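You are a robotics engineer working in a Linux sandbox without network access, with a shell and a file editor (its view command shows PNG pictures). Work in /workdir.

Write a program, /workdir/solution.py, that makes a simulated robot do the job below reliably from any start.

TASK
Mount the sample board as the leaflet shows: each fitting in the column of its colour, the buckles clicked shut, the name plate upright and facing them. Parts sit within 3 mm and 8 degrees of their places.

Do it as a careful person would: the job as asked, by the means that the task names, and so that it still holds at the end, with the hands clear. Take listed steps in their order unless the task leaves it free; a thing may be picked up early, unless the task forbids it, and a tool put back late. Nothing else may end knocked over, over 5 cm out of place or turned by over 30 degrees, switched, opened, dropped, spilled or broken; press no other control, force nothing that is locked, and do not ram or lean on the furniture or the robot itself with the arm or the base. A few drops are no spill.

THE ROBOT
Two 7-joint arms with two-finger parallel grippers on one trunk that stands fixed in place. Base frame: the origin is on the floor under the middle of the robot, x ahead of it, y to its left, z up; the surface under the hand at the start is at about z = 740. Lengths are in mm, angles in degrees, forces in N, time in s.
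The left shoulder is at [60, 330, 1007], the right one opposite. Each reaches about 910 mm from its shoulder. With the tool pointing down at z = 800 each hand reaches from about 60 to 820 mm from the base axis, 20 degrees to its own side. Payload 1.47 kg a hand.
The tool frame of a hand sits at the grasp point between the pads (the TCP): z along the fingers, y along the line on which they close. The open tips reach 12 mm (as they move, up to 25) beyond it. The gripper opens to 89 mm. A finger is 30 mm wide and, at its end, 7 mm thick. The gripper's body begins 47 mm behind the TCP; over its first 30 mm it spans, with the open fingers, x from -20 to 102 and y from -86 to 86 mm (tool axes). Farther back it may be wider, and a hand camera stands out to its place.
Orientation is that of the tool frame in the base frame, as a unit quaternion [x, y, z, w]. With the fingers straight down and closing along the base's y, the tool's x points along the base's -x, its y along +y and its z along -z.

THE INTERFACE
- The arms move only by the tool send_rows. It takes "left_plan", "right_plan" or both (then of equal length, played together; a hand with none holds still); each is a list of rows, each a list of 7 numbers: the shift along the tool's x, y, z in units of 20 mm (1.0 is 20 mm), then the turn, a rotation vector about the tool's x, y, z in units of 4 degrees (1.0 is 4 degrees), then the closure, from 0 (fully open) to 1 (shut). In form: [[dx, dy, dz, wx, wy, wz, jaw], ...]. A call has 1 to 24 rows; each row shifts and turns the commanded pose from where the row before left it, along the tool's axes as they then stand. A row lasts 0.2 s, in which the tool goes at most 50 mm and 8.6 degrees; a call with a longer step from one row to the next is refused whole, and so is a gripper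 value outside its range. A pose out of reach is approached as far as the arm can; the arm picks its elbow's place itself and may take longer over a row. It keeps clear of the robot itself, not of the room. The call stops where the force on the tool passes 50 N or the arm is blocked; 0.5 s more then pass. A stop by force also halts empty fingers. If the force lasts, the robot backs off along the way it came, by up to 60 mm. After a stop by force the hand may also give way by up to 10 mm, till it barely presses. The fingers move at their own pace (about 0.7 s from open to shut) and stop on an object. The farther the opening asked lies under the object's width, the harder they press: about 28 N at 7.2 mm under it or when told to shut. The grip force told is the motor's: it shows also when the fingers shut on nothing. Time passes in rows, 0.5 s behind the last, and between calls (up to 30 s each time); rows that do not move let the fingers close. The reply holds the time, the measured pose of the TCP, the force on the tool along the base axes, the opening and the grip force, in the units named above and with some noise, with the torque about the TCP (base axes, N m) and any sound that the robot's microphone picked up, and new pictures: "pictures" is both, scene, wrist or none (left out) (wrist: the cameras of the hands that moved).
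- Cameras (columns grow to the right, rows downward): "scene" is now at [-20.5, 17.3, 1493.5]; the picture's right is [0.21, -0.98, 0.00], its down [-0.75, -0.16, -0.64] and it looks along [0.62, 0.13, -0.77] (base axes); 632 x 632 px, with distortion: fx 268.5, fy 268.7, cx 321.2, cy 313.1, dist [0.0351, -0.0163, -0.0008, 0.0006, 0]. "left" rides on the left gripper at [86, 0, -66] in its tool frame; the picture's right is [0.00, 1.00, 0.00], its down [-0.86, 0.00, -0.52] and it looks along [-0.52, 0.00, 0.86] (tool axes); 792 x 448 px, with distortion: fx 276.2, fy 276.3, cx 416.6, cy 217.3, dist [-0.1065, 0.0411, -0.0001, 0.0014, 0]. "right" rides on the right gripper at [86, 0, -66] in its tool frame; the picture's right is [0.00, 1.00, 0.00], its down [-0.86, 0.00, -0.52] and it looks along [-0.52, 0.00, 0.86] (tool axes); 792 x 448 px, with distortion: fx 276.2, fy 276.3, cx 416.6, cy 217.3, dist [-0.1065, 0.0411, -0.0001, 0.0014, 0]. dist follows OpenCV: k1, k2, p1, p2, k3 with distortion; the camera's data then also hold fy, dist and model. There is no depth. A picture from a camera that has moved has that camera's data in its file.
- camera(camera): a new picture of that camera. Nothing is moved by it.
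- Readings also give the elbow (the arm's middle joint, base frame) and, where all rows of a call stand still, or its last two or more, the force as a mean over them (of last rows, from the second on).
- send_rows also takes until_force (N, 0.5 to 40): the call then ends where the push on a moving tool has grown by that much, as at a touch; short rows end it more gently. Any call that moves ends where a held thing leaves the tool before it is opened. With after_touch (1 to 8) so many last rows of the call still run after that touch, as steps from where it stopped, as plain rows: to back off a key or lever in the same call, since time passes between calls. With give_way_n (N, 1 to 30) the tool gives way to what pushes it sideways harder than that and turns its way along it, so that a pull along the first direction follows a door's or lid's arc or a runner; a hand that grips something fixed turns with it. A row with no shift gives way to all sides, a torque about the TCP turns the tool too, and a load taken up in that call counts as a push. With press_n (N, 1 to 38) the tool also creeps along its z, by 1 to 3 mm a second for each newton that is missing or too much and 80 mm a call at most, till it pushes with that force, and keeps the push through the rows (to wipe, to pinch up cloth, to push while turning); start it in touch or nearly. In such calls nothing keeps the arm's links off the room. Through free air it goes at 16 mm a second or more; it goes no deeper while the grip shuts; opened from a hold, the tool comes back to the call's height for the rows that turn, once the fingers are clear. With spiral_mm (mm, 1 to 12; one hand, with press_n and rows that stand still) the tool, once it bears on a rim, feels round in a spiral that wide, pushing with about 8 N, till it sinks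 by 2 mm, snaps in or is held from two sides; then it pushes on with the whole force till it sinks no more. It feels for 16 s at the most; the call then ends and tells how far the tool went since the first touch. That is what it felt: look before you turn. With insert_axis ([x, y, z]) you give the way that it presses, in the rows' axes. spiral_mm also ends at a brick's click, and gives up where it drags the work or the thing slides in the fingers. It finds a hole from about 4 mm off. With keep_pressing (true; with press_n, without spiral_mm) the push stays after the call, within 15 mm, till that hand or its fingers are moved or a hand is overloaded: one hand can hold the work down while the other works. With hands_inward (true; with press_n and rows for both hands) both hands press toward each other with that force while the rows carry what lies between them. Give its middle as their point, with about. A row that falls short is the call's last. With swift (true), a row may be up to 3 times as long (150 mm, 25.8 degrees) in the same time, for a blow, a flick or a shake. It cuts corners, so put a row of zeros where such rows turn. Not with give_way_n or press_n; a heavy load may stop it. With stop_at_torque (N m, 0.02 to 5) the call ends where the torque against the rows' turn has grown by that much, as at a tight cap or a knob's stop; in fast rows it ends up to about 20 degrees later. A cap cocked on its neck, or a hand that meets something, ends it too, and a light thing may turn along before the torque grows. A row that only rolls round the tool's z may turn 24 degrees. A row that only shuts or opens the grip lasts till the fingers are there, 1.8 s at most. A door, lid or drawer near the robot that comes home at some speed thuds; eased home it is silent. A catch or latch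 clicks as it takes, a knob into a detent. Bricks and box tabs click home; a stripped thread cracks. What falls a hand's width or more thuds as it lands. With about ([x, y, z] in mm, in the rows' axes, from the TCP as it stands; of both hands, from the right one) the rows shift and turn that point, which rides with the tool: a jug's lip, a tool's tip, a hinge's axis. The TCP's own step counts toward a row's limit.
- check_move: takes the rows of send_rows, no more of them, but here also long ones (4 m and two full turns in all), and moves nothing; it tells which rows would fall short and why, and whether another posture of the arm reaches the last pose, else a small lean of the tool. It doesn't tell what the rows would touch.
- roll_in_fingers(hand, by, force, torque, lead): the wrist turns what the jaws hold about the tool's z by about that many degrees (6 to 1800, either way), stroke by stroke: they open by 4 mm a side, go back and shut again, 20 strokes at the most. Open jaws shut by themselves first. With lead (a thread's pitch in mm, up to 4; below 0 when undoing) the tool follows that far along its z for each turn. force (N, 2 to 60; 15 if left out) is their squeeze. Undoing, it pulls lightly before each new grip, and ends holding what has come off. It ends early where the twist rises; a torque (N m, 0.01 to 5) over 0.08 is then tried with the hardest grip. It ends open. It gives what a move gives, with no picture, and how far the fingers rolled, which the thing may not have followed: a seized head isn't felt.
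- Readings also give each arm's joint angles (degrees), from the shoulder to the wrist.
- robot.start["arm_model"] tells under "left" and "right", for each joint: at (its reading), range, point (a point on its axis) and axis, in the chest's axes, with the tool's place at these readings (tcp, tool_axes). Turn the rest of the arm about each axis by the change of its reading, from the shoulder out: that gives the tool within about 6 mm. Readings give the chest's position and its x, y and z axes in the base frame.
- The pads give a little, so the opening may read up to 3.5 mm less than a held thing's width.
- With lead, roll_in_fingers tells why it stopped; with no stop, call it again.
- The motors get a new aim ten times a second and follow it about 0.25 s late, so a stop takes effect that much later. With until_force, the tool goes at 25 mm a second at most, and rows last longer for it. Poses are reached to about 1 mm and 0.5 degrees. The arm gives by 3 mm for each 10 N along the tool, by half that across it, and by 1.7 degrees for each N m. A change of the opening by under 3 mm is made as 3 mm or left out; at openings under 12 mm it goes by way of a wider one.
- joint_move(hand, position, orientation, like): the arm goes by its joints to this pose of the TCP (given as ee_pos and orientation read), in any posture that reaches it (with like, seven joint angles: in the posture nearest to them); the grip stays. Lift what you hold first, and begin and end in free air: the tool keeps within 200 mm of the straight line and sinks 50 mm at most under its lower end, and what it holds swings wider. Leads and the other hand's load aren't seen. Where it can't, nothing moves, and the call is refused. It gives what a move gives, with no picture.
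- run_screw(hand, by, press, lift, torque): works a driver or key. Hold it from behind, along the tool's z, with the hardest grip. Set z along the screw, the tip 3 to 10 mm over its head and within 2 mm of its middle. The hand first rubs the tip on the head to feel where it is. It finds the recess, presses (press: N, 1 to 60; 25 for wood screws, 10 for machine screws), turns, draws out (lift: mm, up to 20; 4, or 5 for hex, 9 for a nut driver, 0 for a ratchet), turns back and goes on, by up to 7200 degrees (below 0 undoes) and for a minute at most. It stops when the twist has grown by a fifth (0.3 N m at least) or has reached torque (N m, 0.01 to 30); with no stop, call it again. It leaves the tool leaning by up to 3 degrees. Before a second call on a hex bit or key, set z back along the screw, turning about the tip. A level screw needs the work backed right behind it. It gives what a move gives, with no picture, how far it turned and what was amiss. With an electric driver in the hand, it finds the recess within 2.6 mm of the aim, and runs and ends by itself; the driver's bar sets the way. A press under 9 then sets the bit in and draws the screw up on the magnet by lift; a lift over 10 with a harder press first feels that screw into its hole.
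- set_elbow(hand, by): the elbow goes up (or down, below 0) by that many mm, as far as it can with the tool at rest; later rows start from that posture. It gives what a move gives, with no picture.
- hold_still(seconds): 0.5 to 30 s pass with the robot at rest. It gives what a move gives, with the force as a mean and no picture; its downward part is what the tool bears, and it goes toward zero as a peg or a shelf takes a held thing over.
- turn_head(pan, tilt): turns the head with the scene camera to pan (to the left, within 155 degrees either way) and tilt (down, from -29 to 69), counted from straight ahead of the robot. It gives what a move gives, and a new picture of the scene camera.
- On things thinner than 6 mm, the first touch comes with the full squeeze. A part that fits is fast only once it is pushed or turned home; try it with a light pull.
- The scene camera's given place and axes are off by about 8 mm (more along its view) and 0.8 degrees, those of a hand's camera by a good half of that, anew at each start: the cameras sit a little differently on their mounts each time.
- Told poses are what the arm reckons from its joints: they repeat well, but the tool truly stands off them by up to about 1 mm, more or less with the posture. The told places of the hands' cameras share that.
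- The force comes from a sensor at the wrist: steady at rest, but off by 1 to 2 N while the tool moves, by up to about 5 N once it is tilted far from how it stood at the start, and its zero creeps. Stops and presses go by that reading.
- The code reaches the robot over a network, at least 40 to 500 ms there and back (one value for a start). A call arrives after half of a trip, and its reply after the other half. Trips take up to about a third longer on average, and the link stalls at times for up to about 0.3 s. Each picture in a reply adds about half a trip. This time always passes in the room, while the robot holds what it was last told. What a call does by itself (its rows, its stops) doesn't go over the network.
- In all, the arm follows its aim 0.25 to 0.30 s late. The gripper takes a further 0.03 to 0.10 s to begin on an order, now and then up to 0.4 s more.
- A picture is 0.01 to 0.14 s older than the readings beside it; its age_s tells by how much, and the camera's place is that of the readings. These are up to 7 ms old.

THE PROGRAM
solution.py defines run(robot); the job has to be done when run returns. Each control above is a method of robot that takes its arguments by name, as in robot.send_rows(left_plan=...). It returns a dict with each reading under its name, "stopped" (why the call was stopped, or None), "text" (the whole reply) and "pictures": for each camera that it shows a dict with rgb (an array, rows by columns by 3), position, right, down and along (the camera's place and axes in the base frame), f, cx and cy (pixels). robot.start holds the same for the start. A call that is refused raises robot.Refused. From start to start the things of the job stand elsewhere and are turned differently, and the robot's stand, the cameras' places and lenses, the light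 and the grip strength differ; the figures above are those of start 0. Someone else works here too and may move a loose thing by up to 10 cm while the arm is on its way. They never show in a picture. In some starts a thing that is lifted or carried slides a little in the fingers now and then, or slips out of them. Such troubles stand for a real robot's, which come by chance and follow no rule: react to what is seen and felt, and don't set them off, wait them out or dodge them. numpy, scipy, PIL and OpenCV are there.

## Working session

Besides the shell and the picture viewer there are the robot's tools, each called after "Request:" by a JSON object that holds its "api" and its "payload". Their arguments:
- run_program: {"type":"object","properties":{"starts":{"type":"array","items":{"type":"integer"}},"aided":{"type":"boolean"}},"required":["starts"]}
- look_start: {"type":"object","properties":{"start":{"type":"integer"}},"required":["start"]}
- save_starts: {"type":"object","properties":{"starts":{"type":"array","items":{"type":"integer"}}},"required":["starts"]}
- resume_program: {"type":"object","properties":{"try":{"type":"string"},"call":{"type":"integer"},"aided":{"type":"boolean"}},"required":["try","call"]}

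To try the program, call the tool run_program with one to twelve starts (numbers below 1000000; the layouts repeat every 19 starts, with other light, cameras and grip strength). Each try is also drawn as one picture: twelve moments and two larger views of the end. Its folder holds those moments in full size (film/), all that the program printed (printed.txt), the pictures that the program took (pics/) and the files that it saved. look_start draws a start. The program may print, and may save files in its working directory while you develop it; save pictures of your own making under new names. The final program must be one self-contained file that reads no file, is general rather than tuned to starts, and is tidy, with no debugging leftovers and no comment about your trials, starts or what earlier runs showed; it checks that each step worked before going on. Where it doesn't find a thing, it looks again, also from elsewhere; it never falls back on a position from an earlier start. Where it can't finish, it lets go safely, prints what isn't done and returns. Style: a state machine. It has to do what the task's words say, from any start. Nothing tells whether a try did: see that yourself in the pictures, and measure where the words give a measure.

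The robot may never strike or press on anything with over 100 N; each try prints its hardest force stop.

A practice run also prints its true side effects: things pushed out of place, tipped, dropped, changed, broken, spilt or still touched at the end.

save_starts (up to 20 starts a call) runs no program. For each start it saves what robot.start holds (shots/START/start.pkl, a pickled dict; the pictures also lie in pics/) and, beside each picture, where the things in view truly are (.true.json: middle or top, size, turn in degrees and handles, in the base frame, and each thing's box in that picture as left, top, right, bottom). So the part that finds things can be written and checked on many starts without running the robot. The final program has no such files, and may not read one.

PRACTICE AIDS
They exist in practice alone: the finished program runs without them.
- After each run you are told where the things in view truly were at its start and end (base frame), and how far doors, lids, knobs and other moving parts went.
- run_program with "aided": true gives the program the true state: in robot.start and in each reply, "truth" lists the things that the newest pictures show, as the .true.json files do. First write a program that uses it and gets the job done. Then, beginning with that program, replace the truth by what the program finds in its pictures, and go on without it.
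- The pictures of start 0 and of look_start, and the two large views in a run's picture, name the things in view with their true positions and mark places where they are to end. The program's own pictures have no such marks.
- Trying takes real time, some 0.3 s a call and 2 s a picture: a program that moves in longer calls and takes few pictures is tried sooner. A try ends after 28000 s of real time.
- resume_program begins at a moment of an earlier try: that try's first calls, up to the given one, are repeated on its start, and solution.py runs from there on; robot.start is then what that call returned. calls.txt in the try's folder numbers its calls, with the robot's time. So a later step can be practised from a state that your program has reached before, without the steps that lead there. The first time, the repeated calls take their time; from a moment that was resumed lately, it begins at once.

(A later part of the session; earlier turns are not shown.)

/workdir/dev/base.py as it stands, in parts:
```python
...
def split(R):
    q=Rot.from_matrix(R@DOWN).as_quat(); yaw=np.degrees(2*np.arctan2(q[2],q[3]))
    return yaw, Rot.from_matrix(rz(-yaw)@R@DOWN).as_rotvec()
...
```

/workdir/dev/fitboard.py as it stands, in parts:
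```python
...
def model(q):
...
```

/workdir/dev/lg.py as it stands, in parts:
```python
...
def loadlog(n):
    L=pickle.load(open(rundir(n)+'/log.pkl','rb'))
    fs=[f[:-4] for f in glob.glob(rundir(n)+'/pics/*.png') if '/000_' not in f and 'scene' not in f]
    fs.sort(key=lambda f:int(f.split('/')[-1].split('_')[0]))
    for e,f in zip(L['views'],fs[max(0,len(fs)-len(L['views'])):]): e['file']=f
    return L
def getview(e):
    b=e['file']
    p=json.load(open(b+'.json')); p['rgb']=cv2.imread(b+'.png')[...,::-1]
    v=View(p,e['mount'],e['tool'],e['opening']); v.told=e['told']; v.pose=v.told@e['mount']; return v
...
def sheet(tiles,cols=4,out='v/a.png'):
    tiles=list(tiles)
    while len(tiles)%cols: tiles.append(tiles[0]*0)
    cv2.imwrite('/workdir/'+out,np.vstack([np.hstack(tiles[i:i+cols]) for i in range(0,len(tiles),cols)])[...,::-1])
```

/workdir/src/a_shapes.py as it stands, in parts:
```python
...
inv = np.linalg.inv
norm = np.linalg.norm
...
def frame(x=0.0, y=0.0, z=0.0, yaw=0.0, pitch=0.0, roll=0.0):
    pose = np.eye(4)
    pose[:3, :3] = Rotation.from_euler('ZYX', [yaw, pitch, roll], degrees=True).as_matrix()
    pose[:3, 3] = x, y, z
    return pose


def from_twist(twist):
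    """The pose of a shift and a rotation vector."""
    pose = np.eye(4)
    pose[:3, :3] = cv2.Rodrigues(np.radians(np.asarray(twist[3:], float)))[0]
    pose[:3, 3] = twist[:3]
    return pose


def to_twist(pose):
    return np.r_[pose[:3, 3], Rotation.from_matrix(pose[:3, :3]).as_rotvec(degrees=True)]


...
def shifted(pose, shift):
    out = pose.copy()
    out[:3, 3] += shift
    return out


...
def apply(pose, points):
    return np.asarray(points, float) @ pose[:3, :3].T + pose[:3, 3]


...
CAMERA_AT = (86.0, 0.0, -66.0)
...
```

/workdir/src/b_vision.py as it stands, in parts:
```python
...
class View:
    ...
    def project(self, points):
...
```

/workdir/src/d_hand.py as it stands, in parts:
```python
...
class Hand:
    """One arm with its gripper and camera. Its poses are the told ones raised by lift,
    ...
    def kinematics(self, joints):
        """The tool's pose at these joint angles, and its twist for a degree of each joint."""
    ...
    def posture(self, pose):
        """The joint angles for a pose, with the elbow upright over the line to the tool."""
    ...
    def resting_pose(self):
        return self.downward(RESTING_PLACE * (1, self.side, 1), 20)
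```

View /workdir/v/a.png

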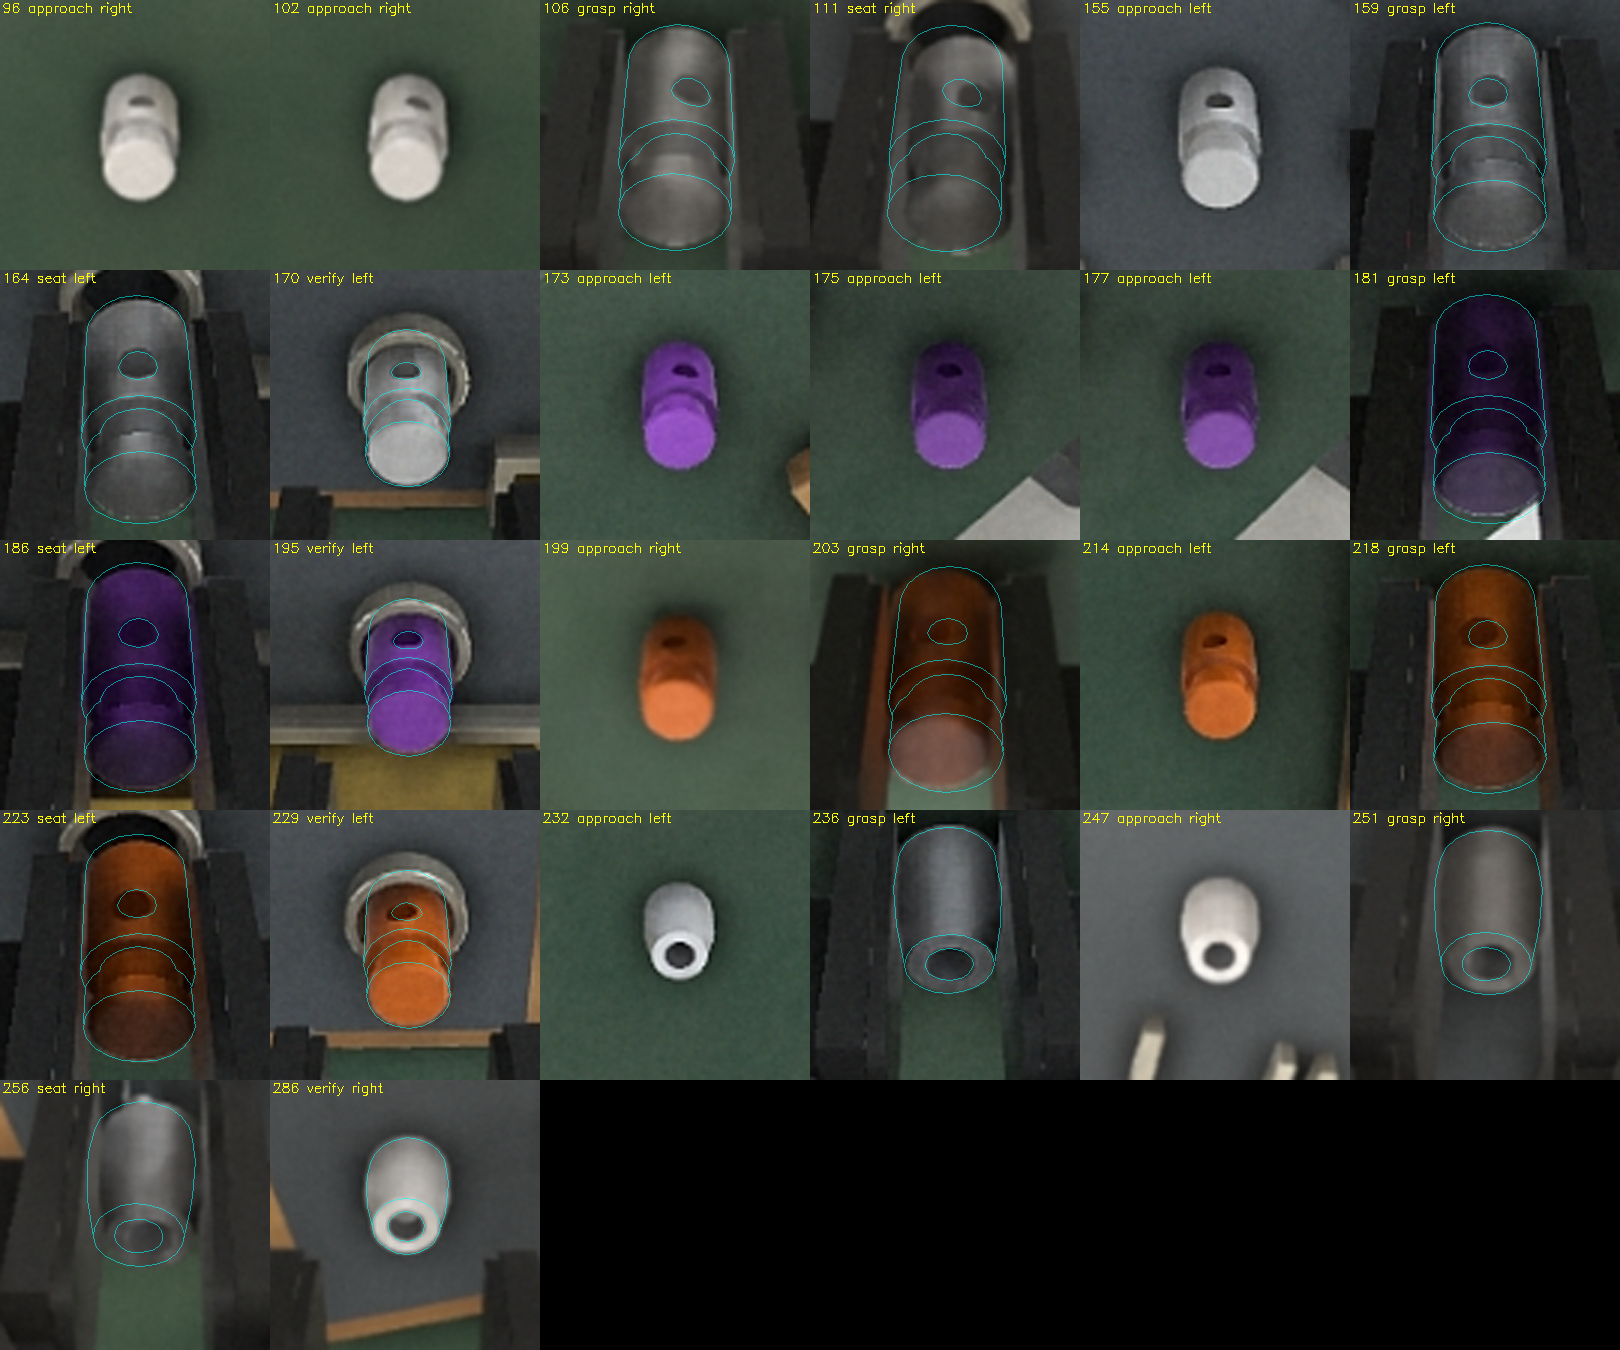

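```bash
cd /workdir && cat > dev/t8.py <<'EOF'
exec(open('/workdir/dev/lg.py').read())
L=loadlog('12.2'); V={e['call']:e for e in L['views']}
tiles=[]
for c in (106,111,251,256,181,186):
    e=V[c]; v=getview(e)
    print(c,to_twist(inv(e['tool'])@e['told']), v.project(apply(e['tool'],(0,0,10))), L['calls'][c][2][e['hand']+'_contact_force'], e['opening'])
    im=np.clip(v.rgb[120:448,260:560]*2.2,0,255).astype(np.uint8).copy()
    for x in range(0,300,50): im[:,x]=(255,255,0)
    tiles.append(cv2.resize(im,None,fx=1.7,fy=1.7))
sheet([tiles[i] for i in (0,2,4,1,3,5)],3)
EOF
python dev/t8.py
```

```text
106 [ 87.54  -0.21 -65.36 -24.42 -24.31  87.65] [407.9 294.5] [0.2, 0.0, 0.3] 16.1
111 [ 86.35   1.38 -65.26 -24.52 -24.46  87.62] [404.03 291.77] [0.3, 0.1, 0.4] 16.1
251 [ 87.99  -0.04 -65.48 -24.44 -24.33  87.72] [407.72 294.97] [0.0, -0.1, 0.2] 15.5
256 [ 87.3    1.38 -65.42 -24.36 -24.5   87.68] [404.75 293.53] [-0.1, 0.0, 0.1] 15.5
181 [ 86.43  -0.31 -66.79 -24.24 -24.46  87.65] [422.39 313.69] [0.0, 0.0, 0.0] 16.1
186 [ 85.74   0.06 -66.84 -24.39 -24.43  87.68] [421.09 312.1 ] [0.2, -0.1, -0.1] 16.1
```

View /workdir/v/a.png

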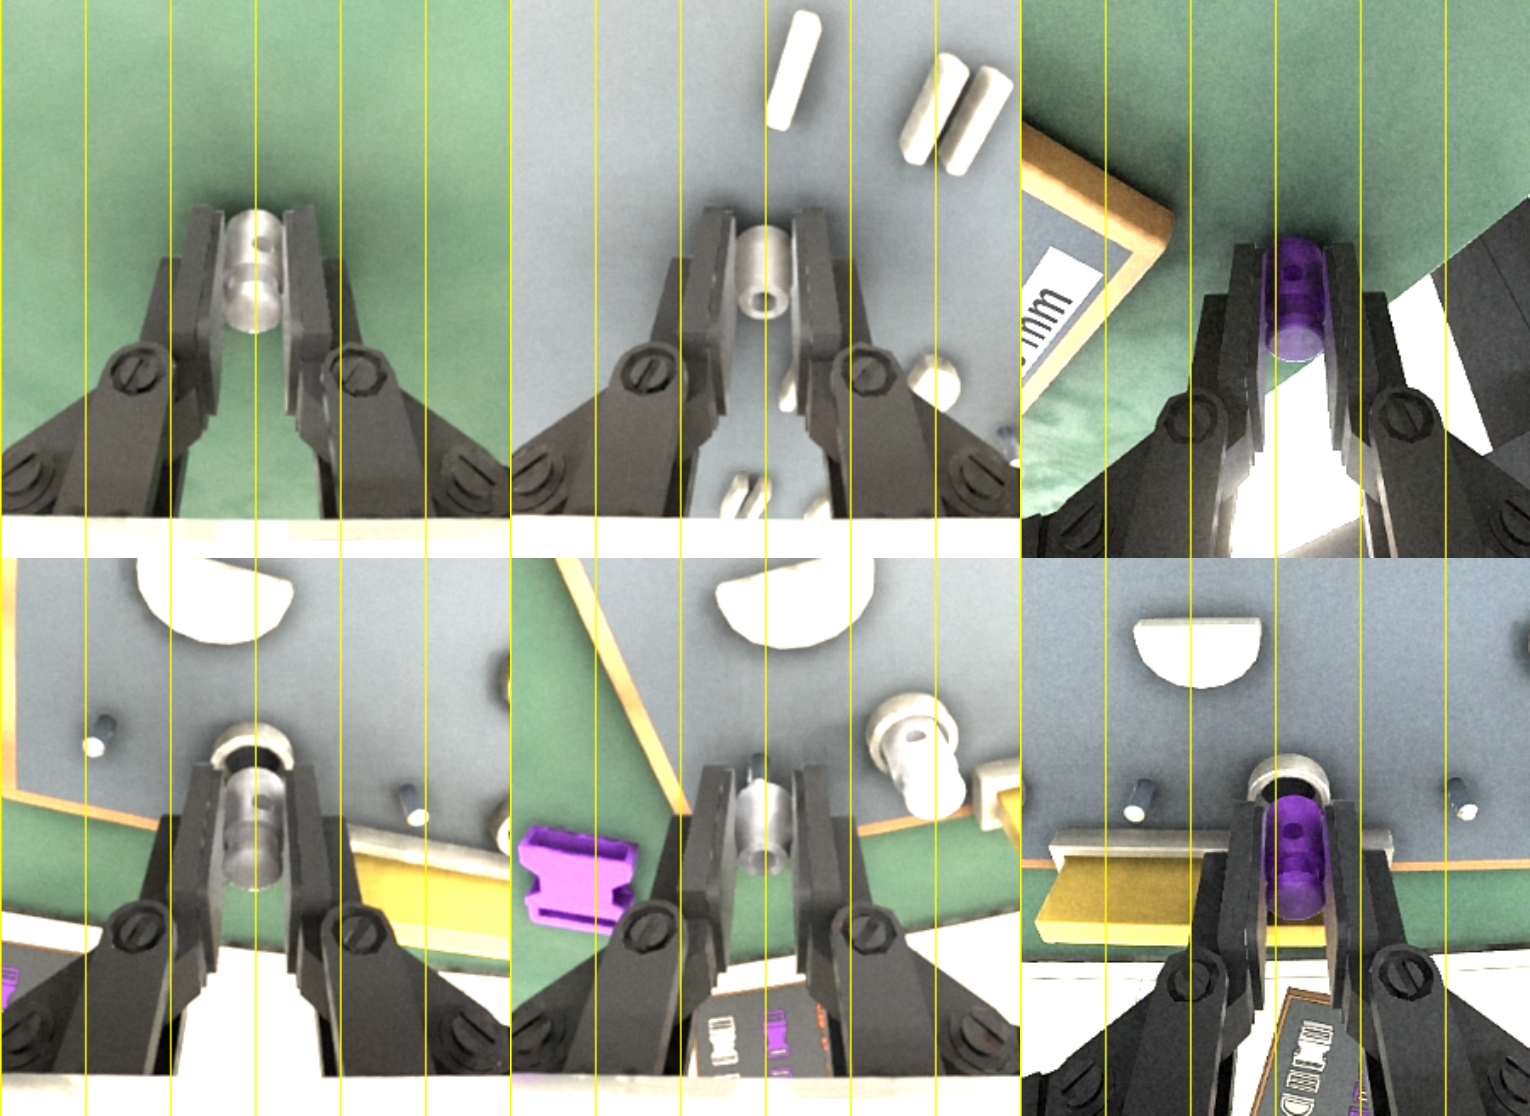

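```bash
cd /workdir && cat > dev/t8.py <<'EOF'
exec(open('/workdir/dev/lg.py').read())
for r in ('12.2','12.1','7'):
  L=loadlog(r)
  for h in ('left','right'):
    E=[e for e in L['views'] if e['hand']==h]
    rel=np.array([to_twist(inv(e['tool'])@e['told']) for e in E])
    # model: cam = tool + R c + b + A (pos)
    def fit(cols):
        A=[];b=[]
        for e in E:
            R=e['tool'][:3,:3]; p=(e['tool'][:3,3]-(550,0,850))/100
            blocks={'c':R,'b':np.eye(3),'lin':np.kron(np.eye(3),p),'Rlin':R@np.kron(np.eye(3),p)}
            A.append(np.hstack([blocks[k] for k in cols])); b.append(e['told'][:3,3]-e['tool'][:3,3])
        A=np.vstack(A); b=np.concatenate(b); x=np.linalg.lstsq(A,b,rcond=1e-3)[0]; return x,(A@x-b).reshape(-1,3).std(0)
    print(r,h,len(E),'rel sd',rel.std(0))
    for cols in (['c'],['c','b'],['c','b','lin']):
        x,s=fit(cols); print('   ',cols,x,s)
e=L['views'][5]; print(open(e['file']+'.json').read())
EOF
python dev/t8.py
```

```text
12.2 left 72 rel sd [0.36 0.29 0.17 0.08 0.06 0.06]
    ['c'] [ 86.3   -0.05 -66.86] [0.2  0.18 0.17]
    ['c', 'b'] [ 86.4    0.   -65.5    0.4   -0.05   1.37] [0.16 0.17 0.17]
    ['c', 'b', 'lin'] [ 86.4    0.01 -65.8    0.37  -0.05   1.09   0.02   0.01  -0.02  -0.01  -0.01  -0.07   0.02  -0.01   0.04] [0.15 0.17 0.17]
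12.2 right 43 rel sd [0.8  0.99 0.16 0.07 0.07 0.04]
    ['c'] [ 86.8    0.38 -65.33] [0.39 0.38 0.15]
    ['c', 'b'] [ 86.45  -0.02 -49.17  -0.35   1.32  16.17] [0.16 0.17 0.15]
    ['c', 'b', 'lin'] [ 86.45  -0.03 -32.69  -0.38   1.31  32.65   0.    -0.01   0.01   0.06  -0.     0.01   0.03   0.02  -0.06] [0.16 0.17 0.15]
12.1 left 31 rel sd [0.3  0.27 0.17 0.06 0.07 0.04]
    ['c'] [ 86.71  -0.01 -66.87] [0.22 0.19 0.17]
    ['c', 'b'] [ 86.47   0.05 -52.47  -0.4   -0.12  14.4 ] [0.14 0.15 0.17]
    ['c', 'b', 'lin'] [ 86.48   0.06 -33.48  -0.38  -0.1   33.42   0.02  -0.    -0.1    0.    -0.02   0.01   0.02  -0.02  -0.08] [0.13 0.14 0.16]
12.1 right 74 rel sd [0.8  1.   0.16 0.07 0.06 0.05]
    ['c'] [ 86.02  -0.29 -65.33] [0.39 0.34 0.16]
    ['c', 'b'] [ 86.42   0.03 -59.6    0.68  -1.18   5.73] [0.14 0.15 0.16]
    ['c', 'b', 'lin'] [ 86.44   0.03 -32.72   0.65  -1.17  32.63  -0.02  -0.02  -0.03   0.     0.     0.05  -0.03   0.    -0.01] [0.15 0.17 0.16]
7 left 114 rel sd [0.32 0.28 0.14 0.08 0.08 0.05]
    ['c'] [ 86.49   0.12 -66.83] [0.18 0.18 0.14]
    ['c', 'b'] [ 86.41   0.03 -62.25  -0.28   0.26   4.58] [0.16 0.16 0.14]
    ['c', 'b', 'lin'] [ 86.41   0.03 -33.43  -0.31   0.31  33.41   0.02  -0.     0.01   0.05  -0.02   0.    -0.01  -0.     0.04] [0.19 0.17 0.14]
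7 right 52 rel sd [0.86 0.82 0.18 0.08 0.08 0.05]
    ['c'] [ 86.35  -0.5  -65.46] [0.33 0.37 0.18]
    ['c', 'b'] [ 86.4   -0.02 -55.68  -0.34  -1.21   9.78] [0.16 0.15 0.18]
    ['c', 'b', 'lin'] [ 86.41  -0.02 -55.82  -0.35  -1.19   9.62   0.02  -0.    -0.04  -0.01   0.01  -0.09   0.03  -0.    -0.  ] [0.16 0.14 0.18]
{"position": [479.0, 70.9, 964.6], "right": [-0.4438, 0.8961, -0.0047], "down": [0.7665, 0.3823, 0.516], "along": [0.4642, 0.2254, -0.8565], "f": 276.2, "cx": 416.6, "cy": 217.3, "fy": 276.3, "dist": [-0.1065, 0.0411, -0.0001, 0.0014, 0], "model": "radial", "age_s": 0.043}
```

```bash
cd /workdir && cat > dev/t8.py <<'EOF'
exec(open('/workdir/dev/lg.py').read())
L=loadlog('12.2')
for c in (1,2,3,4):
    r=L['calls'][c][2]; print(c,L['calls'][c][0],[(k,r[k]) for k in r if k.startswith('right') and k.split('_')[-1] in('pos','elbow','joint angles')], r.get('hardest press of base, trunk or arm so far'), r.get('stops so far'))
class R: pass
def links(h,j):
    pose, piv = frame(*h.chest), []
    for point, axis, angle in zip(np.array(h.model['point']), np.array(h.model['axis']), np.asarray(j) - h.model['at']):
        piv.append(apply(pose, point)); turn = from_twist(np.r_[0, 0, 0, axis / norm(axis) * angle]); pose = pose @ shifted(turn, point - apply(turn, point))
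    t=h.kinematics(j)[0]
    return np.vstack(piv+[t[:3,3],apply(t,CAMERA_AT)])
for s in range(19):
    r=R(); r.start=pickle.load(open(f'/workdir/shots/{s}/start.pkl','rb')); out=f'{s:2d}'
    for n in ('left','right'):
        h=Hand(r,n,dict(r.start)); a=np.array(r.start[n+'_joint angles']); b=h.posture(h.resting_pose())
        P=np.array([links(h,j) for j in np.linspace(a,b,20)])
        out+=f' | {n[0]} {np.round(a).astype(int).tolist()} tcp {P[0,7].round().astype(int).tolist()} max|y| {np.abs(P[...,1]).max():.0f} minz {P[:,7,2].min():.0f} maxx {P[:,7:,0].max():.0f} in {(h.side*P[:,7,1]).min():.0f}'
    print(out)
print(np.round(links(h,b)))
EOF
python dev/t8.py
```

```text
1 send_rows [('right_ee_pos', [437.3, -152.6, 1062.2]), ('right_joint angles', [86.2, -21.4, -51.1, 113.6, -16.8, 80.5, -140.1]), ('right_elbow', [95.9, -408.9, 1292.0])] None None
2 joint_move [('right_ee_pos', [437.2, -152.5, 1062.2]), ('right_joint angles', [86.2, -21.4, -51.1, 113.6, -16.8, 80.5, -140.1]), ('right_elbow', [95.9, -408.9, 1292.0])] None None
3 send_rows [('right_ee_pos', [369.6, -217.8, 1002.0]), ('right_joint angles', [70.0, -39.4, -39.4, 137.0, -24.7, 76.7, -136.7]), ('right_elbow', [37.9, -487.0, 1259.1])] None 1
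4 joint_move [('right_ee_pos', [309.8, -399.9, 950.3]), ('right_joint angles', [-12.9, -43.3, -2.3, 155.7, -1.8, 67.6, -158.4]), ('right_elbow', [-99.0, -296.0, 1256.0])] None 1
 0 | l [69, -26, -38, 116, -16, 86, -145] tcp [416, 203, 1090] max|y| 451 minz 950 maxx 416 in 203 | r [46, -14, -8, 113, -2, 81, -141] tcp [383, -83, 1081] max|y| 400 minz 950 maxx 397 in 83
 1 | l [33, -9, 8, 107, 1, 81, -140] tcp [388, 44, 1082] max|y| 400 minz 950 maxx 409 in 44 | r [75, -34, -62, 126, -31, 74, -153] tcp [462, -326, 988] max|y| 490 minz 950 maxx 462 in 326
 2 | l [50, -32, -27, 122, -14, 87, -152] tcp [387, 254, 1089] max|y| 448 minz 950 maxx 387 in 254 | r [86, -21, -51, 114, -17, 80, -140] tcp [437, -153, 1062] max|y| 446 minz 950 maxx 437 in 153
 3 | l [27, 1, 7, 114, 0, 66, -147] tcp [458, 68, 982] max|y| 400 minz 950 maxx 459 in 68 | r [89, -45, -56, 124, -36, 86, -134] tcp [425, -244, 1028] max|y| 539 minz 950 maxx 425 in 244
 4 | l [37, -7, 4, 108, 1, 79, -138] tcp [390, 33, 1070] max|y| 400 minz 950 maxx 412 in 33 | r [-63, -41, 40, 126, 25, 89, 148] tcp [390, -365, 1069] max|y| 471 minz 950 maxx 423 in 365
 5 | l [34, -8, 6, 105, 1, 82, -139] tcp [389, 41, 1090] max|y| 400 minz 950 maxx 411 in 41 | r [68, -39, -54, 126, -31, 81, -154] tcp [438, -346, 1017] max|y| 501 minz 950 maxx 438 in 346
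 6 | l [-53, -30, 42, 124, 20, 80, 160] tcp [430, 334, 1047] max|y| 451 minz 950 maxx 446 in 334 | r [28, 0, 6, 112, 0, 68, -146] tcp [458, -66, 996] max|y| 400 minz 950 maxx 459 in 66
 7 | l [38, -20, -15, 121, -5, 78, -155] tcp [418, 198, 1060] max|y| 400 minz 950 maxx 418 in 198 | r [51, -17, -13, 114, -4, 82, -140] tcp [379, -98, 1084] max|y| 400 minz 950 maxx 391 in 98
 8 | l [82, -46, -45, 123, -31, 93, -134] tcp [390, 249, 1073] max|y| 539 minz 950 maxx 390 in 249 | r [30, -4, 0, 119, 0, 65, -150] tcp [450, -105, 981] max|y| 400 minz 950 maxx 450 in 105
 9 | l [47, -19, -10, 118, -3, 81, -142] tcp [375, 116, 1075] max|y| 401 minz 950 maxx 385 in 116 | r [77, -26, -44, 117, -18, 83, -142] tcp [424, -189, 1071] max|y| 457 minz 950 maxx 424 in 189
10 | l [63, -18, -38, 111, -11, 84, -153] tcp [449, 208, 1089] max|y| 415 minz 950 maxx 449 in 208 | r [60, -24, -22, 120, -9, 83, -139] tcp [367, -135, 1083] max|y| 435 minz 950 maxx 375 in 135
11 | l [94, -59, -58, 121, -47, 97, -133] tcp [442, 301, 1027] max|y| 580 minz 950 maxx 442 in 301 | r [37, -8, 4, 106, 0, 82, -140] tcp [390, -43, 1085] max|y| 400 minz 950 maxx 410 in 43
12 | l [83, -40, -47, 122, -28, 88, -135] tcp [404, 227, 1064] max|y| 519 minz 950 maxx 404 in 227 | r [30, -4, 0, 118, 0, 66, -150] tcp [450, -105, 988] max|y| 400 minz 950 maxx 450 in 105
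13 | l [19, 2, 10, 106, 0, 72, -151] tcp [488, 96, 1022] max|y| 400 minz 950 maxx 488 in 96 | r [-61, -29, 41, 117, 19, 86, 155] tcp [433, -375, 1084] max|y| 477 minz 950 maxx 446 in 375
14 | l [95, -38, -68, 121, -36, 78, -139] tcp [473, 246, 992] max|y| 513 minz 950 maxx 473 in 246 | r [62, -12, -32, 113, -6, 77, -148] tcp [443, -135, 1055] max|y| 400 minz 950 maxx 443 in 135
15 | l [61, -22, -22, 119, -8, 82, -138] tcp [371, 123, 1078] max|y| 427 minz 950 maxx 380 in 123 | r [73, -31, -62, 123, -28, 75, -156] tcp [470, -332, 1002] max|y| 476 minz 950 maxx 470 in 332
16 | l [43, -11, -15, 115, -3, 75, -151] tcp [441, 140, 1046] max|y| 400 minz 950 maxx 441 in 140 | r [79, -34, -44, 118, -23, 89, -140] tcp [408, -218, 1088] max|y| 492 minz 950 maxx 408 in 218
17 | l [40, -12, -13, 123, -3, 68, -152] tcp [437, 152, 1002] max|y| 400 minz 950 maxx 437 in 152 | r [85, -25, -50, 118, -20, 79, -139] tcp [432, -168, 1049] max|y| 458 minz 950 maxx 432 in 168
18 | l [40, -13, -13, 114, -3, 79, -152] tcp [436, 156, 1067] max|y| 400 minz 950 maxx 436 in 156 | r [81, -30, -47, 118, -22, 84, -139] tcp [419, -195, 1069] max|y| 476 minz 950 maxx 419 in 195
[[  60. -330. 1007.]
 [  60. -330. 1007.]
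 [-133. -276. 1220.]
 [ -97. -286. 1256.]
 [ 237. -380. 1197.]
 [ 237. -380. 1197.]
 [ 310. -400. 1100.]
 [ 310. -400.  950.]
 [ 240. -350. 1016.]]
```

```bash
cd /workdir && cat > dev/t8.py <<'EOF'
exec(open('/workdir/dev/lg.py').read())
L=loadlog('12.2')
for c in range(93,104):
    k,kw,r=L['calls'][c]; print(c,k,{a:(np.round(b,2).tolist() if a!='hand' and a!='pictures' else b) for a,b in kw.items()} if c in(97,98) else '',[r[k] for k in r if k.startswith('right') and k.split('_')[-1] in('pos','orientation','joint angles','contact_force')], r['stopped'])
EOF
python dev/t8.py; cut -c1-200 runs/012_start1/printed.txt | grep  "STOP\|SHORT\|seated\|slid\|search\|RELAY\|slipped\|verify \[\|find_front\|put_aside"; grep -c approach runs/012_start1/printed.txt;  cut -c1-200 runs/012_start2/printed.txt | tail -n +215| grep  "STOP\|SHORT\|seated\|slid \|search\|RELAY\|slipped\|verify \["
```

```text
93 send_rows  [[309.9, -400.2, 949.8], [0.308, 0.951, 0.0, 0.0], [-12.9, -43.2, -2.4, 155.7, -1.8, 67.5, -158.1]] None
94 joint_move  [[310.0, -400.1, 949.8], [0.307, 0.952, 0.0, -0.001], [-12.9, -43.2, -2.4, 155.8, -1.8, 67.5, -158.1]] None
95 joint_move  [[752.4, -288.8, 844.1], [0.742, 0.671, -0.001, 0.0], [3.2, 54.4, 0.4, 55.5, -0.4, 70.1, -80.6]] None
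96 send_rows  [[752.2, -289.3, 844.6], [0.742, 0.671, 0.0, 0.001], [3.2, 54.3, 0.4, 55.7, -0.4, 70.0, -80.7]] None
97 send_rows {'right_plan': [[-0.0, 0.0, 1.85, 0.0, 0.0, 0.26, 0.68]]} [[753.6, -289.2, 812.3], [0.748, 0.664, 0.001, 0.003], [3.2, 56.4, 0.3, 57.2, -0.4, 66.1, -79.6]] None
98 send_rows {'right_plan': [[-0.01, -0.08, 0.22, 0.08, 0.04, -0.02, 0.68]]} [[750.2, -289.5, 803.0], [0.748, 0.664, 0.001, -0.003], [2.9, 56.4, 0.6, 58.8, -0.2, 65.0, -79.9]] None
99 send_rows  [[750.2, -289.1, 841.1], [0.748, 0.664, 0.002, -0.003], [2.9, 54.0, 0.8, 56.8, -0.3, 69.3, -79.8]] None
100 send_rows  [[752.2, -289.7, 843.7], [0.748, 0.664, -0.002, 0.0], [3.1, 54.7, 0.5, 55.1, -0.6, 70.4, -79.6]] None
101 joint_move  [[752.3, -289.3, 844.9], [0.654, 0.757, -0.001, 0.001], [1.8, 54.6, 3.2, 55.1, -3.0, 70.4, -93.7]] None
102 send_rows  [[752.2, -289.3, 844.6], [0.655, 0.756, -0.002, 0.001], [1.8, 54.6, 3.2, 55.1, -3.0, 70.4, -93.6]] None
103 send_rows  [[752.0, -289.1, 807.5], [0.655, 0.756, -0.002, 0.001], [1.7, 56.6, 3.3, 57.8, -3.2, 65.8, -93.4]] None
    white strap slider [ 646.34 -361.25  740.     16.04] 0.952 0.0
    purple strap slider [369.63   8.45 740.    18.83] 0.89 0.0
    orange strap slider [526.71 114.35 740.   107.09] 1.069 0.0
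[58-61] t=131 cpu=0.6 find_front name plate left J=[-13, -44, -2, 156, -2, 67, -158]
    seated (0, 0) [ 0.21  0.3   0.63 -0.08  0.09 -0.02] [0.5 0.  0.8] 10.1
    verify [ 0.31  0.35 -0.    0.    0.    0.17] 0.839 0.96
    seated (0, 0) [-0.12 -0.26  6.35 -0.12 -0.11 -0.26] [0.5 0.  0.6] 15.8
    seated (1.1, 0) [-0.02  0.15 -0.15 -0.12 -0.11 -0.26] [ 0.2 -0.3  2.5] 15.8
    verify [ 0.21  0.76 -0.   -0.   -0.   -0.  ] 0.893 0.888
[103-106] t=198 cpu=0.3 find_front purple barrel lock right J=[0, -16, -2, 153, -1, 43, -14]
    seated (0, 0) [ 0.01  0.35  6.47  0.08 -0.02 -0.29] [0.7 0.3 0.5] 15.8
    seated (1.1, 0) [ 0.41  0.35  0.37  0.08 -0.02 -0.29] [0.4 0.  2.8] 15.8
    verify [-0.32  0.51 -0.   -0.   -0.   -0.  ] 0.604 0.894
    seated (0, 0) [-0.22  0.33  6.21 -0.07  0.07  0.19] [ 0.7 -0.1  0.3] 15.8
    seated (1.1, 0) [ 0.18  0.33  0.31 -0.07  0.07  0.19] [0.8 0.  1.1] 15.8
    verify [ 0.36  0.34 -0.   -0.    0.   -0.  ] 0.757 0.968
    plan RELAY [580. 100. 740.] cost 8.784 gripyaw 0 pitch 0 open 27.7 facing 0.0 [638.4  176.49 740.     0.     0.     0.  ]
    seated (0, 0) [ 0.8  -0.03 -0.23  0.01  0.05  0.03] [0.5 0.1 0.9] 15.5
    verify [-0.48 -0.52  0.   -0.    0.   -0.  ] 0.977 0.957
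    seated (0, 0) [ 0.86  0.3  -0.12 -0.19 -0.02 -0.19] [0.6 0.  0.9] 15.5
    verify [ 0.25 -0.64  0.   -0.   -0.    0.  ] 0.949 1.0
    seated (0, 0) [ 0.43  0.48  0.02  0.2   0.16 -0.15] [ 0.5 -0.1  0.9] 14.8
    verify [ 0.03 -0.39  0.   -0.    0.    0.  ] 0.951 1.0
    plan RELAY [520. -35. 756.] cost 10.074 gripyaw 0 pitch 0 open 59.0 facing 0.0 [642.02 324.2  740.     0.     0.   -40.4 ]
    seated (0, 0) [ 0.25 -0.32  7.18  0.08 -0.17  0.13] [1.1 0.  0.9] 46.8
    seated (1.1, 0) [ 0.25 -0.22  6.18  0.08 -0.06  0.13] [0.5 0.3 0.8] 46.8
    seated (-1.1, 0) [-0.15 -0.53  6.98  0.08 -0.17  0.13] [0.7 0.1 1.1] 46.8
    seated (0, 1.1) [ 0.56 -0.32  7.08  0.08 -0.06  0.13] [0.9 0.  1.1] 46.8
    seated (0, -1.1) [ 0.35 -0.12  7.08  0.08 -0.06  0.13] [0.8 0.2 1. ] 46.8
    seated (1.1, 1.1) [-0.54  0.08  5.28  0.08 -0.06  0.13] [0.8 0.1 0.6] 46.8
    seated (-1.1, 1.1) [-0.04 -0.13  7.18  0.08 -0.17  0.13] [1.  0.2 1.1] 46.8
    seated (-1.1, -1.1) [-0.05  0.07  7.08  0.08 -0.17  0.13] [0.8 0.  1.4] 46.8
    seated (1.1, -1.1) [-0.15  0.58  6.18  0.08 -0.06  0.13] [0.4 0.3 1. ] 46.8
    seated (2.3, 0) [-0.45  0.09  0.07 -0.04 -0.17  0.13] [1.4 0.2 1.1] 46.8
    verify [-0.54 -0.55 -0.   -0.    0.    0.7 ] 0.95 0.885
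    seated (0, 0) [ 0.43 -0.48 -0.3   0.07 -0.08  0.25] [0.  0.4 0. ] 40.7
    verify [-0.19 -0.53  0.    0.   -0.    0.24] 0.879 0.942
    seated (0, 0) [ 0.03 -0.1   0.48  0.02  0.06 -0.17] [-0.1  0.3 -0.3] 33.8
    verify [ 0.72  0.1   0.    0.   -0.   -0.  ] 0.878 0.918
[319-323] t=545 cpu=0.1 approach white strap slider right J=[-2, 30, -2, 96, 1, 54, -20]
[323-327] t=552 cpu=0.0 grasp white strap slider right J=[-3, 38, 0, 99, 0, 44, -19]
[327-331] t=559 cpu=0.0 carry white strap slider right J=[16, 22, 2, 120, -1, 38, -161]
    seated (0, 0) [-0.2  -0.04 -0.21  0.06 -0.22 -0.2 ] [0.7 0.5 1.2] 46.1
[331-336] t=566 cpu=0.0 seat white strap slider right J=[16, 20, 2, 119, -1, 40, -161]
    verify [-0.26  1.15 -0.    0.    0.    0.22] 0.913 0.862
[336-338] t=568 cpu=0.1 verify white strap slider right J=[15, 18, 3, 119, -1, 43, -161]
[338-341] t=573 cpu=0.1 approach purple strap slider right J=[46, 8, 2, 129, 0, 43, -152]
[341-345] t=579 cpu=0.0 grasp purple strap slider right J=[45, 18, 2, 131, -1, 30, -150]
[345-349] t=586 cpu=0.0 carry purple strap slider right J=[25, 27, 2, 111, -2, 42, -152]
    seated (0, 0) [ 0.66  0.23  8.45  0.15 -0.05 -0.01] [0.4 0.4 1. ] 40.0
    seated (1.1, 0) [ 0.46  0.43  0.25  0.03 -0.05 -0.01] [1.  0.6 1.6] 40.0
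[349-357] t=596 cpu=0.1 seat purple strap slider right J=[24, 26, 3, 111, -2, 43, -152]
    verify [ 0.03 -0.69 -0.    0.   -0.    0.2 ] 0.839 0.963
[357-359] t=598 cpu=0.1 verify purple strap slider right J=[24, 24, 3, 110, -2, 46, -152]
[359-362] t=603 cpu=0.3 approach orange strap slider right J=[43, 42, 1, 77, 0, 61, -64]
[362-366] t=609 cpu=0.0 grasp orange strap slider right J=[43, 48, 1, 80, -1, 52, -63]
[366-370] t=615 cpu=0.0 carry orange strap slider right J=[36, 35, 0, 97, 0, 48, -145]
    seated (0, 0) [ 0.58  0.29 -0.3   0.09 -0.03 -0.24] [0.4 0.1 3.2] 32.8
[370-375] t=622 cpu=0.0 seat orange strap slider right J=[35, 34, 0, 97, 0, 49, -144]
    verify [-0.31  0.51 -0.   -0.   -0.   -0.49] 0.846 0.98
[375-377] t=624 cpu=0.1 verify orange strap slider right J=[35, 33, 0, 96, 0, 51, -144]
    seated (0, 0) [ 0.36  0.72 -0.24 -0.04  0.11  0.02] [0.7 0.2 1.6] 47.9
    verify [ 0.55 -0.1   0.   -0.    0.    0.22] 0.988 0.98
    seated (0, 0) [ 0.58  0.12  7.67  0.22  0.03 -0.  ] [0.3 0.3 1.3] 42.1
    seated (1.1, 0) [ 0.78  0.13 -0.34  0.22  0.03 -0.  ] [0.7 0.3 1.4] 42.1
    verify [-0.15 -0.65  0.    0.    0.    0.16] 0.979 0.986
    seated (0, 0) [ 0.06 -0.26  0.21  0.13  0.13  0.26] [-0.6  1.  -0.4] 35.3
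    verify [ 0.51 -0.13 -0.    0.   -0.    0.36] 0.968 0.995
    slid 0 2.614 [-2.61 -0.01  0.92 -0.1   0.28 -0.19] [-0.6  0.9 -1.1]
[446-453] t=732 cpu=0.1 slide_in white buckle prong left J=[51, 42, 3, 84, -2, 54, -126]
    verify [-1.58  0.68 -0.    0.    0.   -0.24] 0.607 0.892
    slid 0 2.484 [-2.49  0.23  0.48  0.05  0.   -0.18] [0.5 0.4 1.3]
[477-484] t=793 cpu=0.0 slide_in purple buckle prong right J=[33, 12, 0, 131, 0, 37, 33]
    verify [-1.4   0.21  0.    0.   -0.    0.58] 0.523 0.958
    slid 0 2.353 [-2.35 -0.37  0.56  0.18 -0.06 -0.29] [0.5 0.6 1. ]
[507-514] t=854 cpu=0.1 slide_in orange buckle prong right J=[39, 21, 3, 117, -2, 41, -138]
    verify [-0.3  -0.93 -0.   -0.   -0.    0.22] 0.607 0.99
21
    seated (0, 0) [-0.18 -0.06 -0.63  0.09 -0.02  0.17] [-0.2 -0.4 -0.1] 34.1
    verify [-0.12  0.03  0.   -0.    0.   -0.04] 0.869 0.969
    seated (0, 0) [-0.17 -0.59  7.19 -0.27 -0.14  0.04] [ 0.3 -0.5 -0.4] 46.5
    seated (1.1, 0) [ 0.43 -0.49  7.49 -0.27 -0.14  0.04] [ 0.5 -0.4  0.2] 46.5
    seated (-1.1, 0) [-0.07 -0.09  7.89 -0.15 -0.13  0.04] [ 0.2 -0.2  0.2] 46.5
    seated (0, 1.1) [ 0.23 -0.09  8.59 -0.15 -0.13  0.04] [ 0.1 -0.2  0.2] 46.5
    seated (0, -1.1) [ 0.12  0.21  7.09 -0.15 -0.13  0.04] [-0.1 -0.3  0.1] 46.5
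    seated (1.1, 1.1) [ 0.43  0.01  8.38 -0.15 -0.13  0.04] [0.1 0.2 0.4] 46.5
    seated (-1.1, 1.1) [ 0.33  0.41  8.69 -0.27 -0.14  0.04] [-0.2  0.2  0.2] 45.9
    seated (-1.1, -1.1) [ 0.02  0.21  8.09 -0.15 -0.13  0.04] [-0.2  0.   0. ] 45.9
    seated (1.1, -1.1) [ 0.72  0.01 -0.41 -0.04 -0.13  0.04] [ 0.  -0.1  1.6] 45.9
    verify [ 0.06 -0.37 -0.   -0.    0.   -0.04] 0.917 0.857
    seated (0, 0) [ 0.05 -0.09  8.05  0.01  0.07  0.14] [-0.1 -0.5 -0.6] 40.0
    seated (1.1, 0) [0.05 0.02 7.15 0.01 0.07 0.14] [-0.2 -0.5 -0.5] 40.0
    seated (-1.1, 0) [0.15 0.01 8.45 0.01 0.07 0.14] [-0.1 -0.2 -0.2] 40.0
    seated (0, 1.1) [ 0.66 -0.49  8.36  0.01  0.07  0.14] [-0.3 -0.3 -0.1] 40.0
    seated (0, -1.1) [ 0.64 -0.39  8.45  0.01  0.07  0.14] [ 0.  -0.5  0.1] 40.0
    seated (1.1, 1.1) [-0.14 -0.58  0.05  0.01  0.07  0.14] [ 0.  -0.7 -0.4] 40.0
    verify [-0.18 -0.73  0.   -0.    0.    0.69] 0.712 0.896
    seated (0, 0) [-0.03 -0.38  6.87  0.    0.1   0.04] [-0.1 -0.6 -0.3] 33.2
    seated (1.1, 0) [ 0.17 -0.47 -0.43  0.    0.1   0.04] [-0.1 -0.7 -0.3] 32.9
    verify [-0.19 -0.39  0.   -0.    0.   -0.29] 0.768 0.952
    seated (0, 0) [-0.11 -0.79  0.05 -0.18 -0.16  0.14] [-0.1 -0.6 -0.1] 48.0
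    verify [-0.16 -0.76  0.    0.    0.    0.33] 0.977 0.955
    seated (0, 0) [ 0.12 -0.35  7.49 -0.17  0.04 -0.09] [ 0.2 -0.4  0.3] 41.9
    seated (1.1, 0) [ 0.42 -0.15  7.6  -0.17  0.04 -0.09] [ 0.3 -0.2  0. ] 41.9
    seated (-1.1, 0) [ 0.02 -0.06  8.59 -0.06  0.04 -0.09] [ 0.  -0.1  0.3] 41.9
    seated (0, 1.1) [ 0.03 -0.05  8.79 -0.06  0.04 -0.09] [0.4 0.  0.2] 41.9
    seated (0, -1.1) [ 0.32  0.55 -0.1  -0.06  0.04 -0.09] [ 0.3 -0.1  0.2] 41.9
    verify [ 0.61  1.13 -0.    0.    0.    0.24] 0.964 0.988
    seated (0, 0) [-0.14 -0.47 -0.39 -0.04 -0.01  0.12] [-0.7 -0.5  1.6] 34.7
    verify [-0.34 -0.18  0.    0.    0.    0.48] 0.954 0.985
    slid 0 2.402 [-2.4   0.07  0.46 -0.07 -0.11 -0.09] [-0.2 -0.7 -0.8]
    verify [-0.68  0.17  0.   -0.   -0.   -0.35] 0.66 0.907
    slid 0 20.75 [-20.75  -0.23   0.33  -0.15  -0.02   0.14] [ 0.2  0.1 -0.2]
    slid 1.5 24.745 [-24.74  -0.13   0.13  -0.15  -0.02   0.25] [0. 0. 0.]
    slid -1.5 2.556 [-2.56 -0.13  0.93 -0.15 -0.02  0.14] [0.2 0.1 0. ]
    verify [-1.43  0.44  0.    0.   -0.    1.24] 0.542 0.963
    slid 0 2.28 [-2.28  0.11  0.32 -0.25  0.13 -0.12] [-0.1  0.2 -0.3]
    verify [-1.5   0.51  0.   -0.    0.   -1.18] 0.586 0.98
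```

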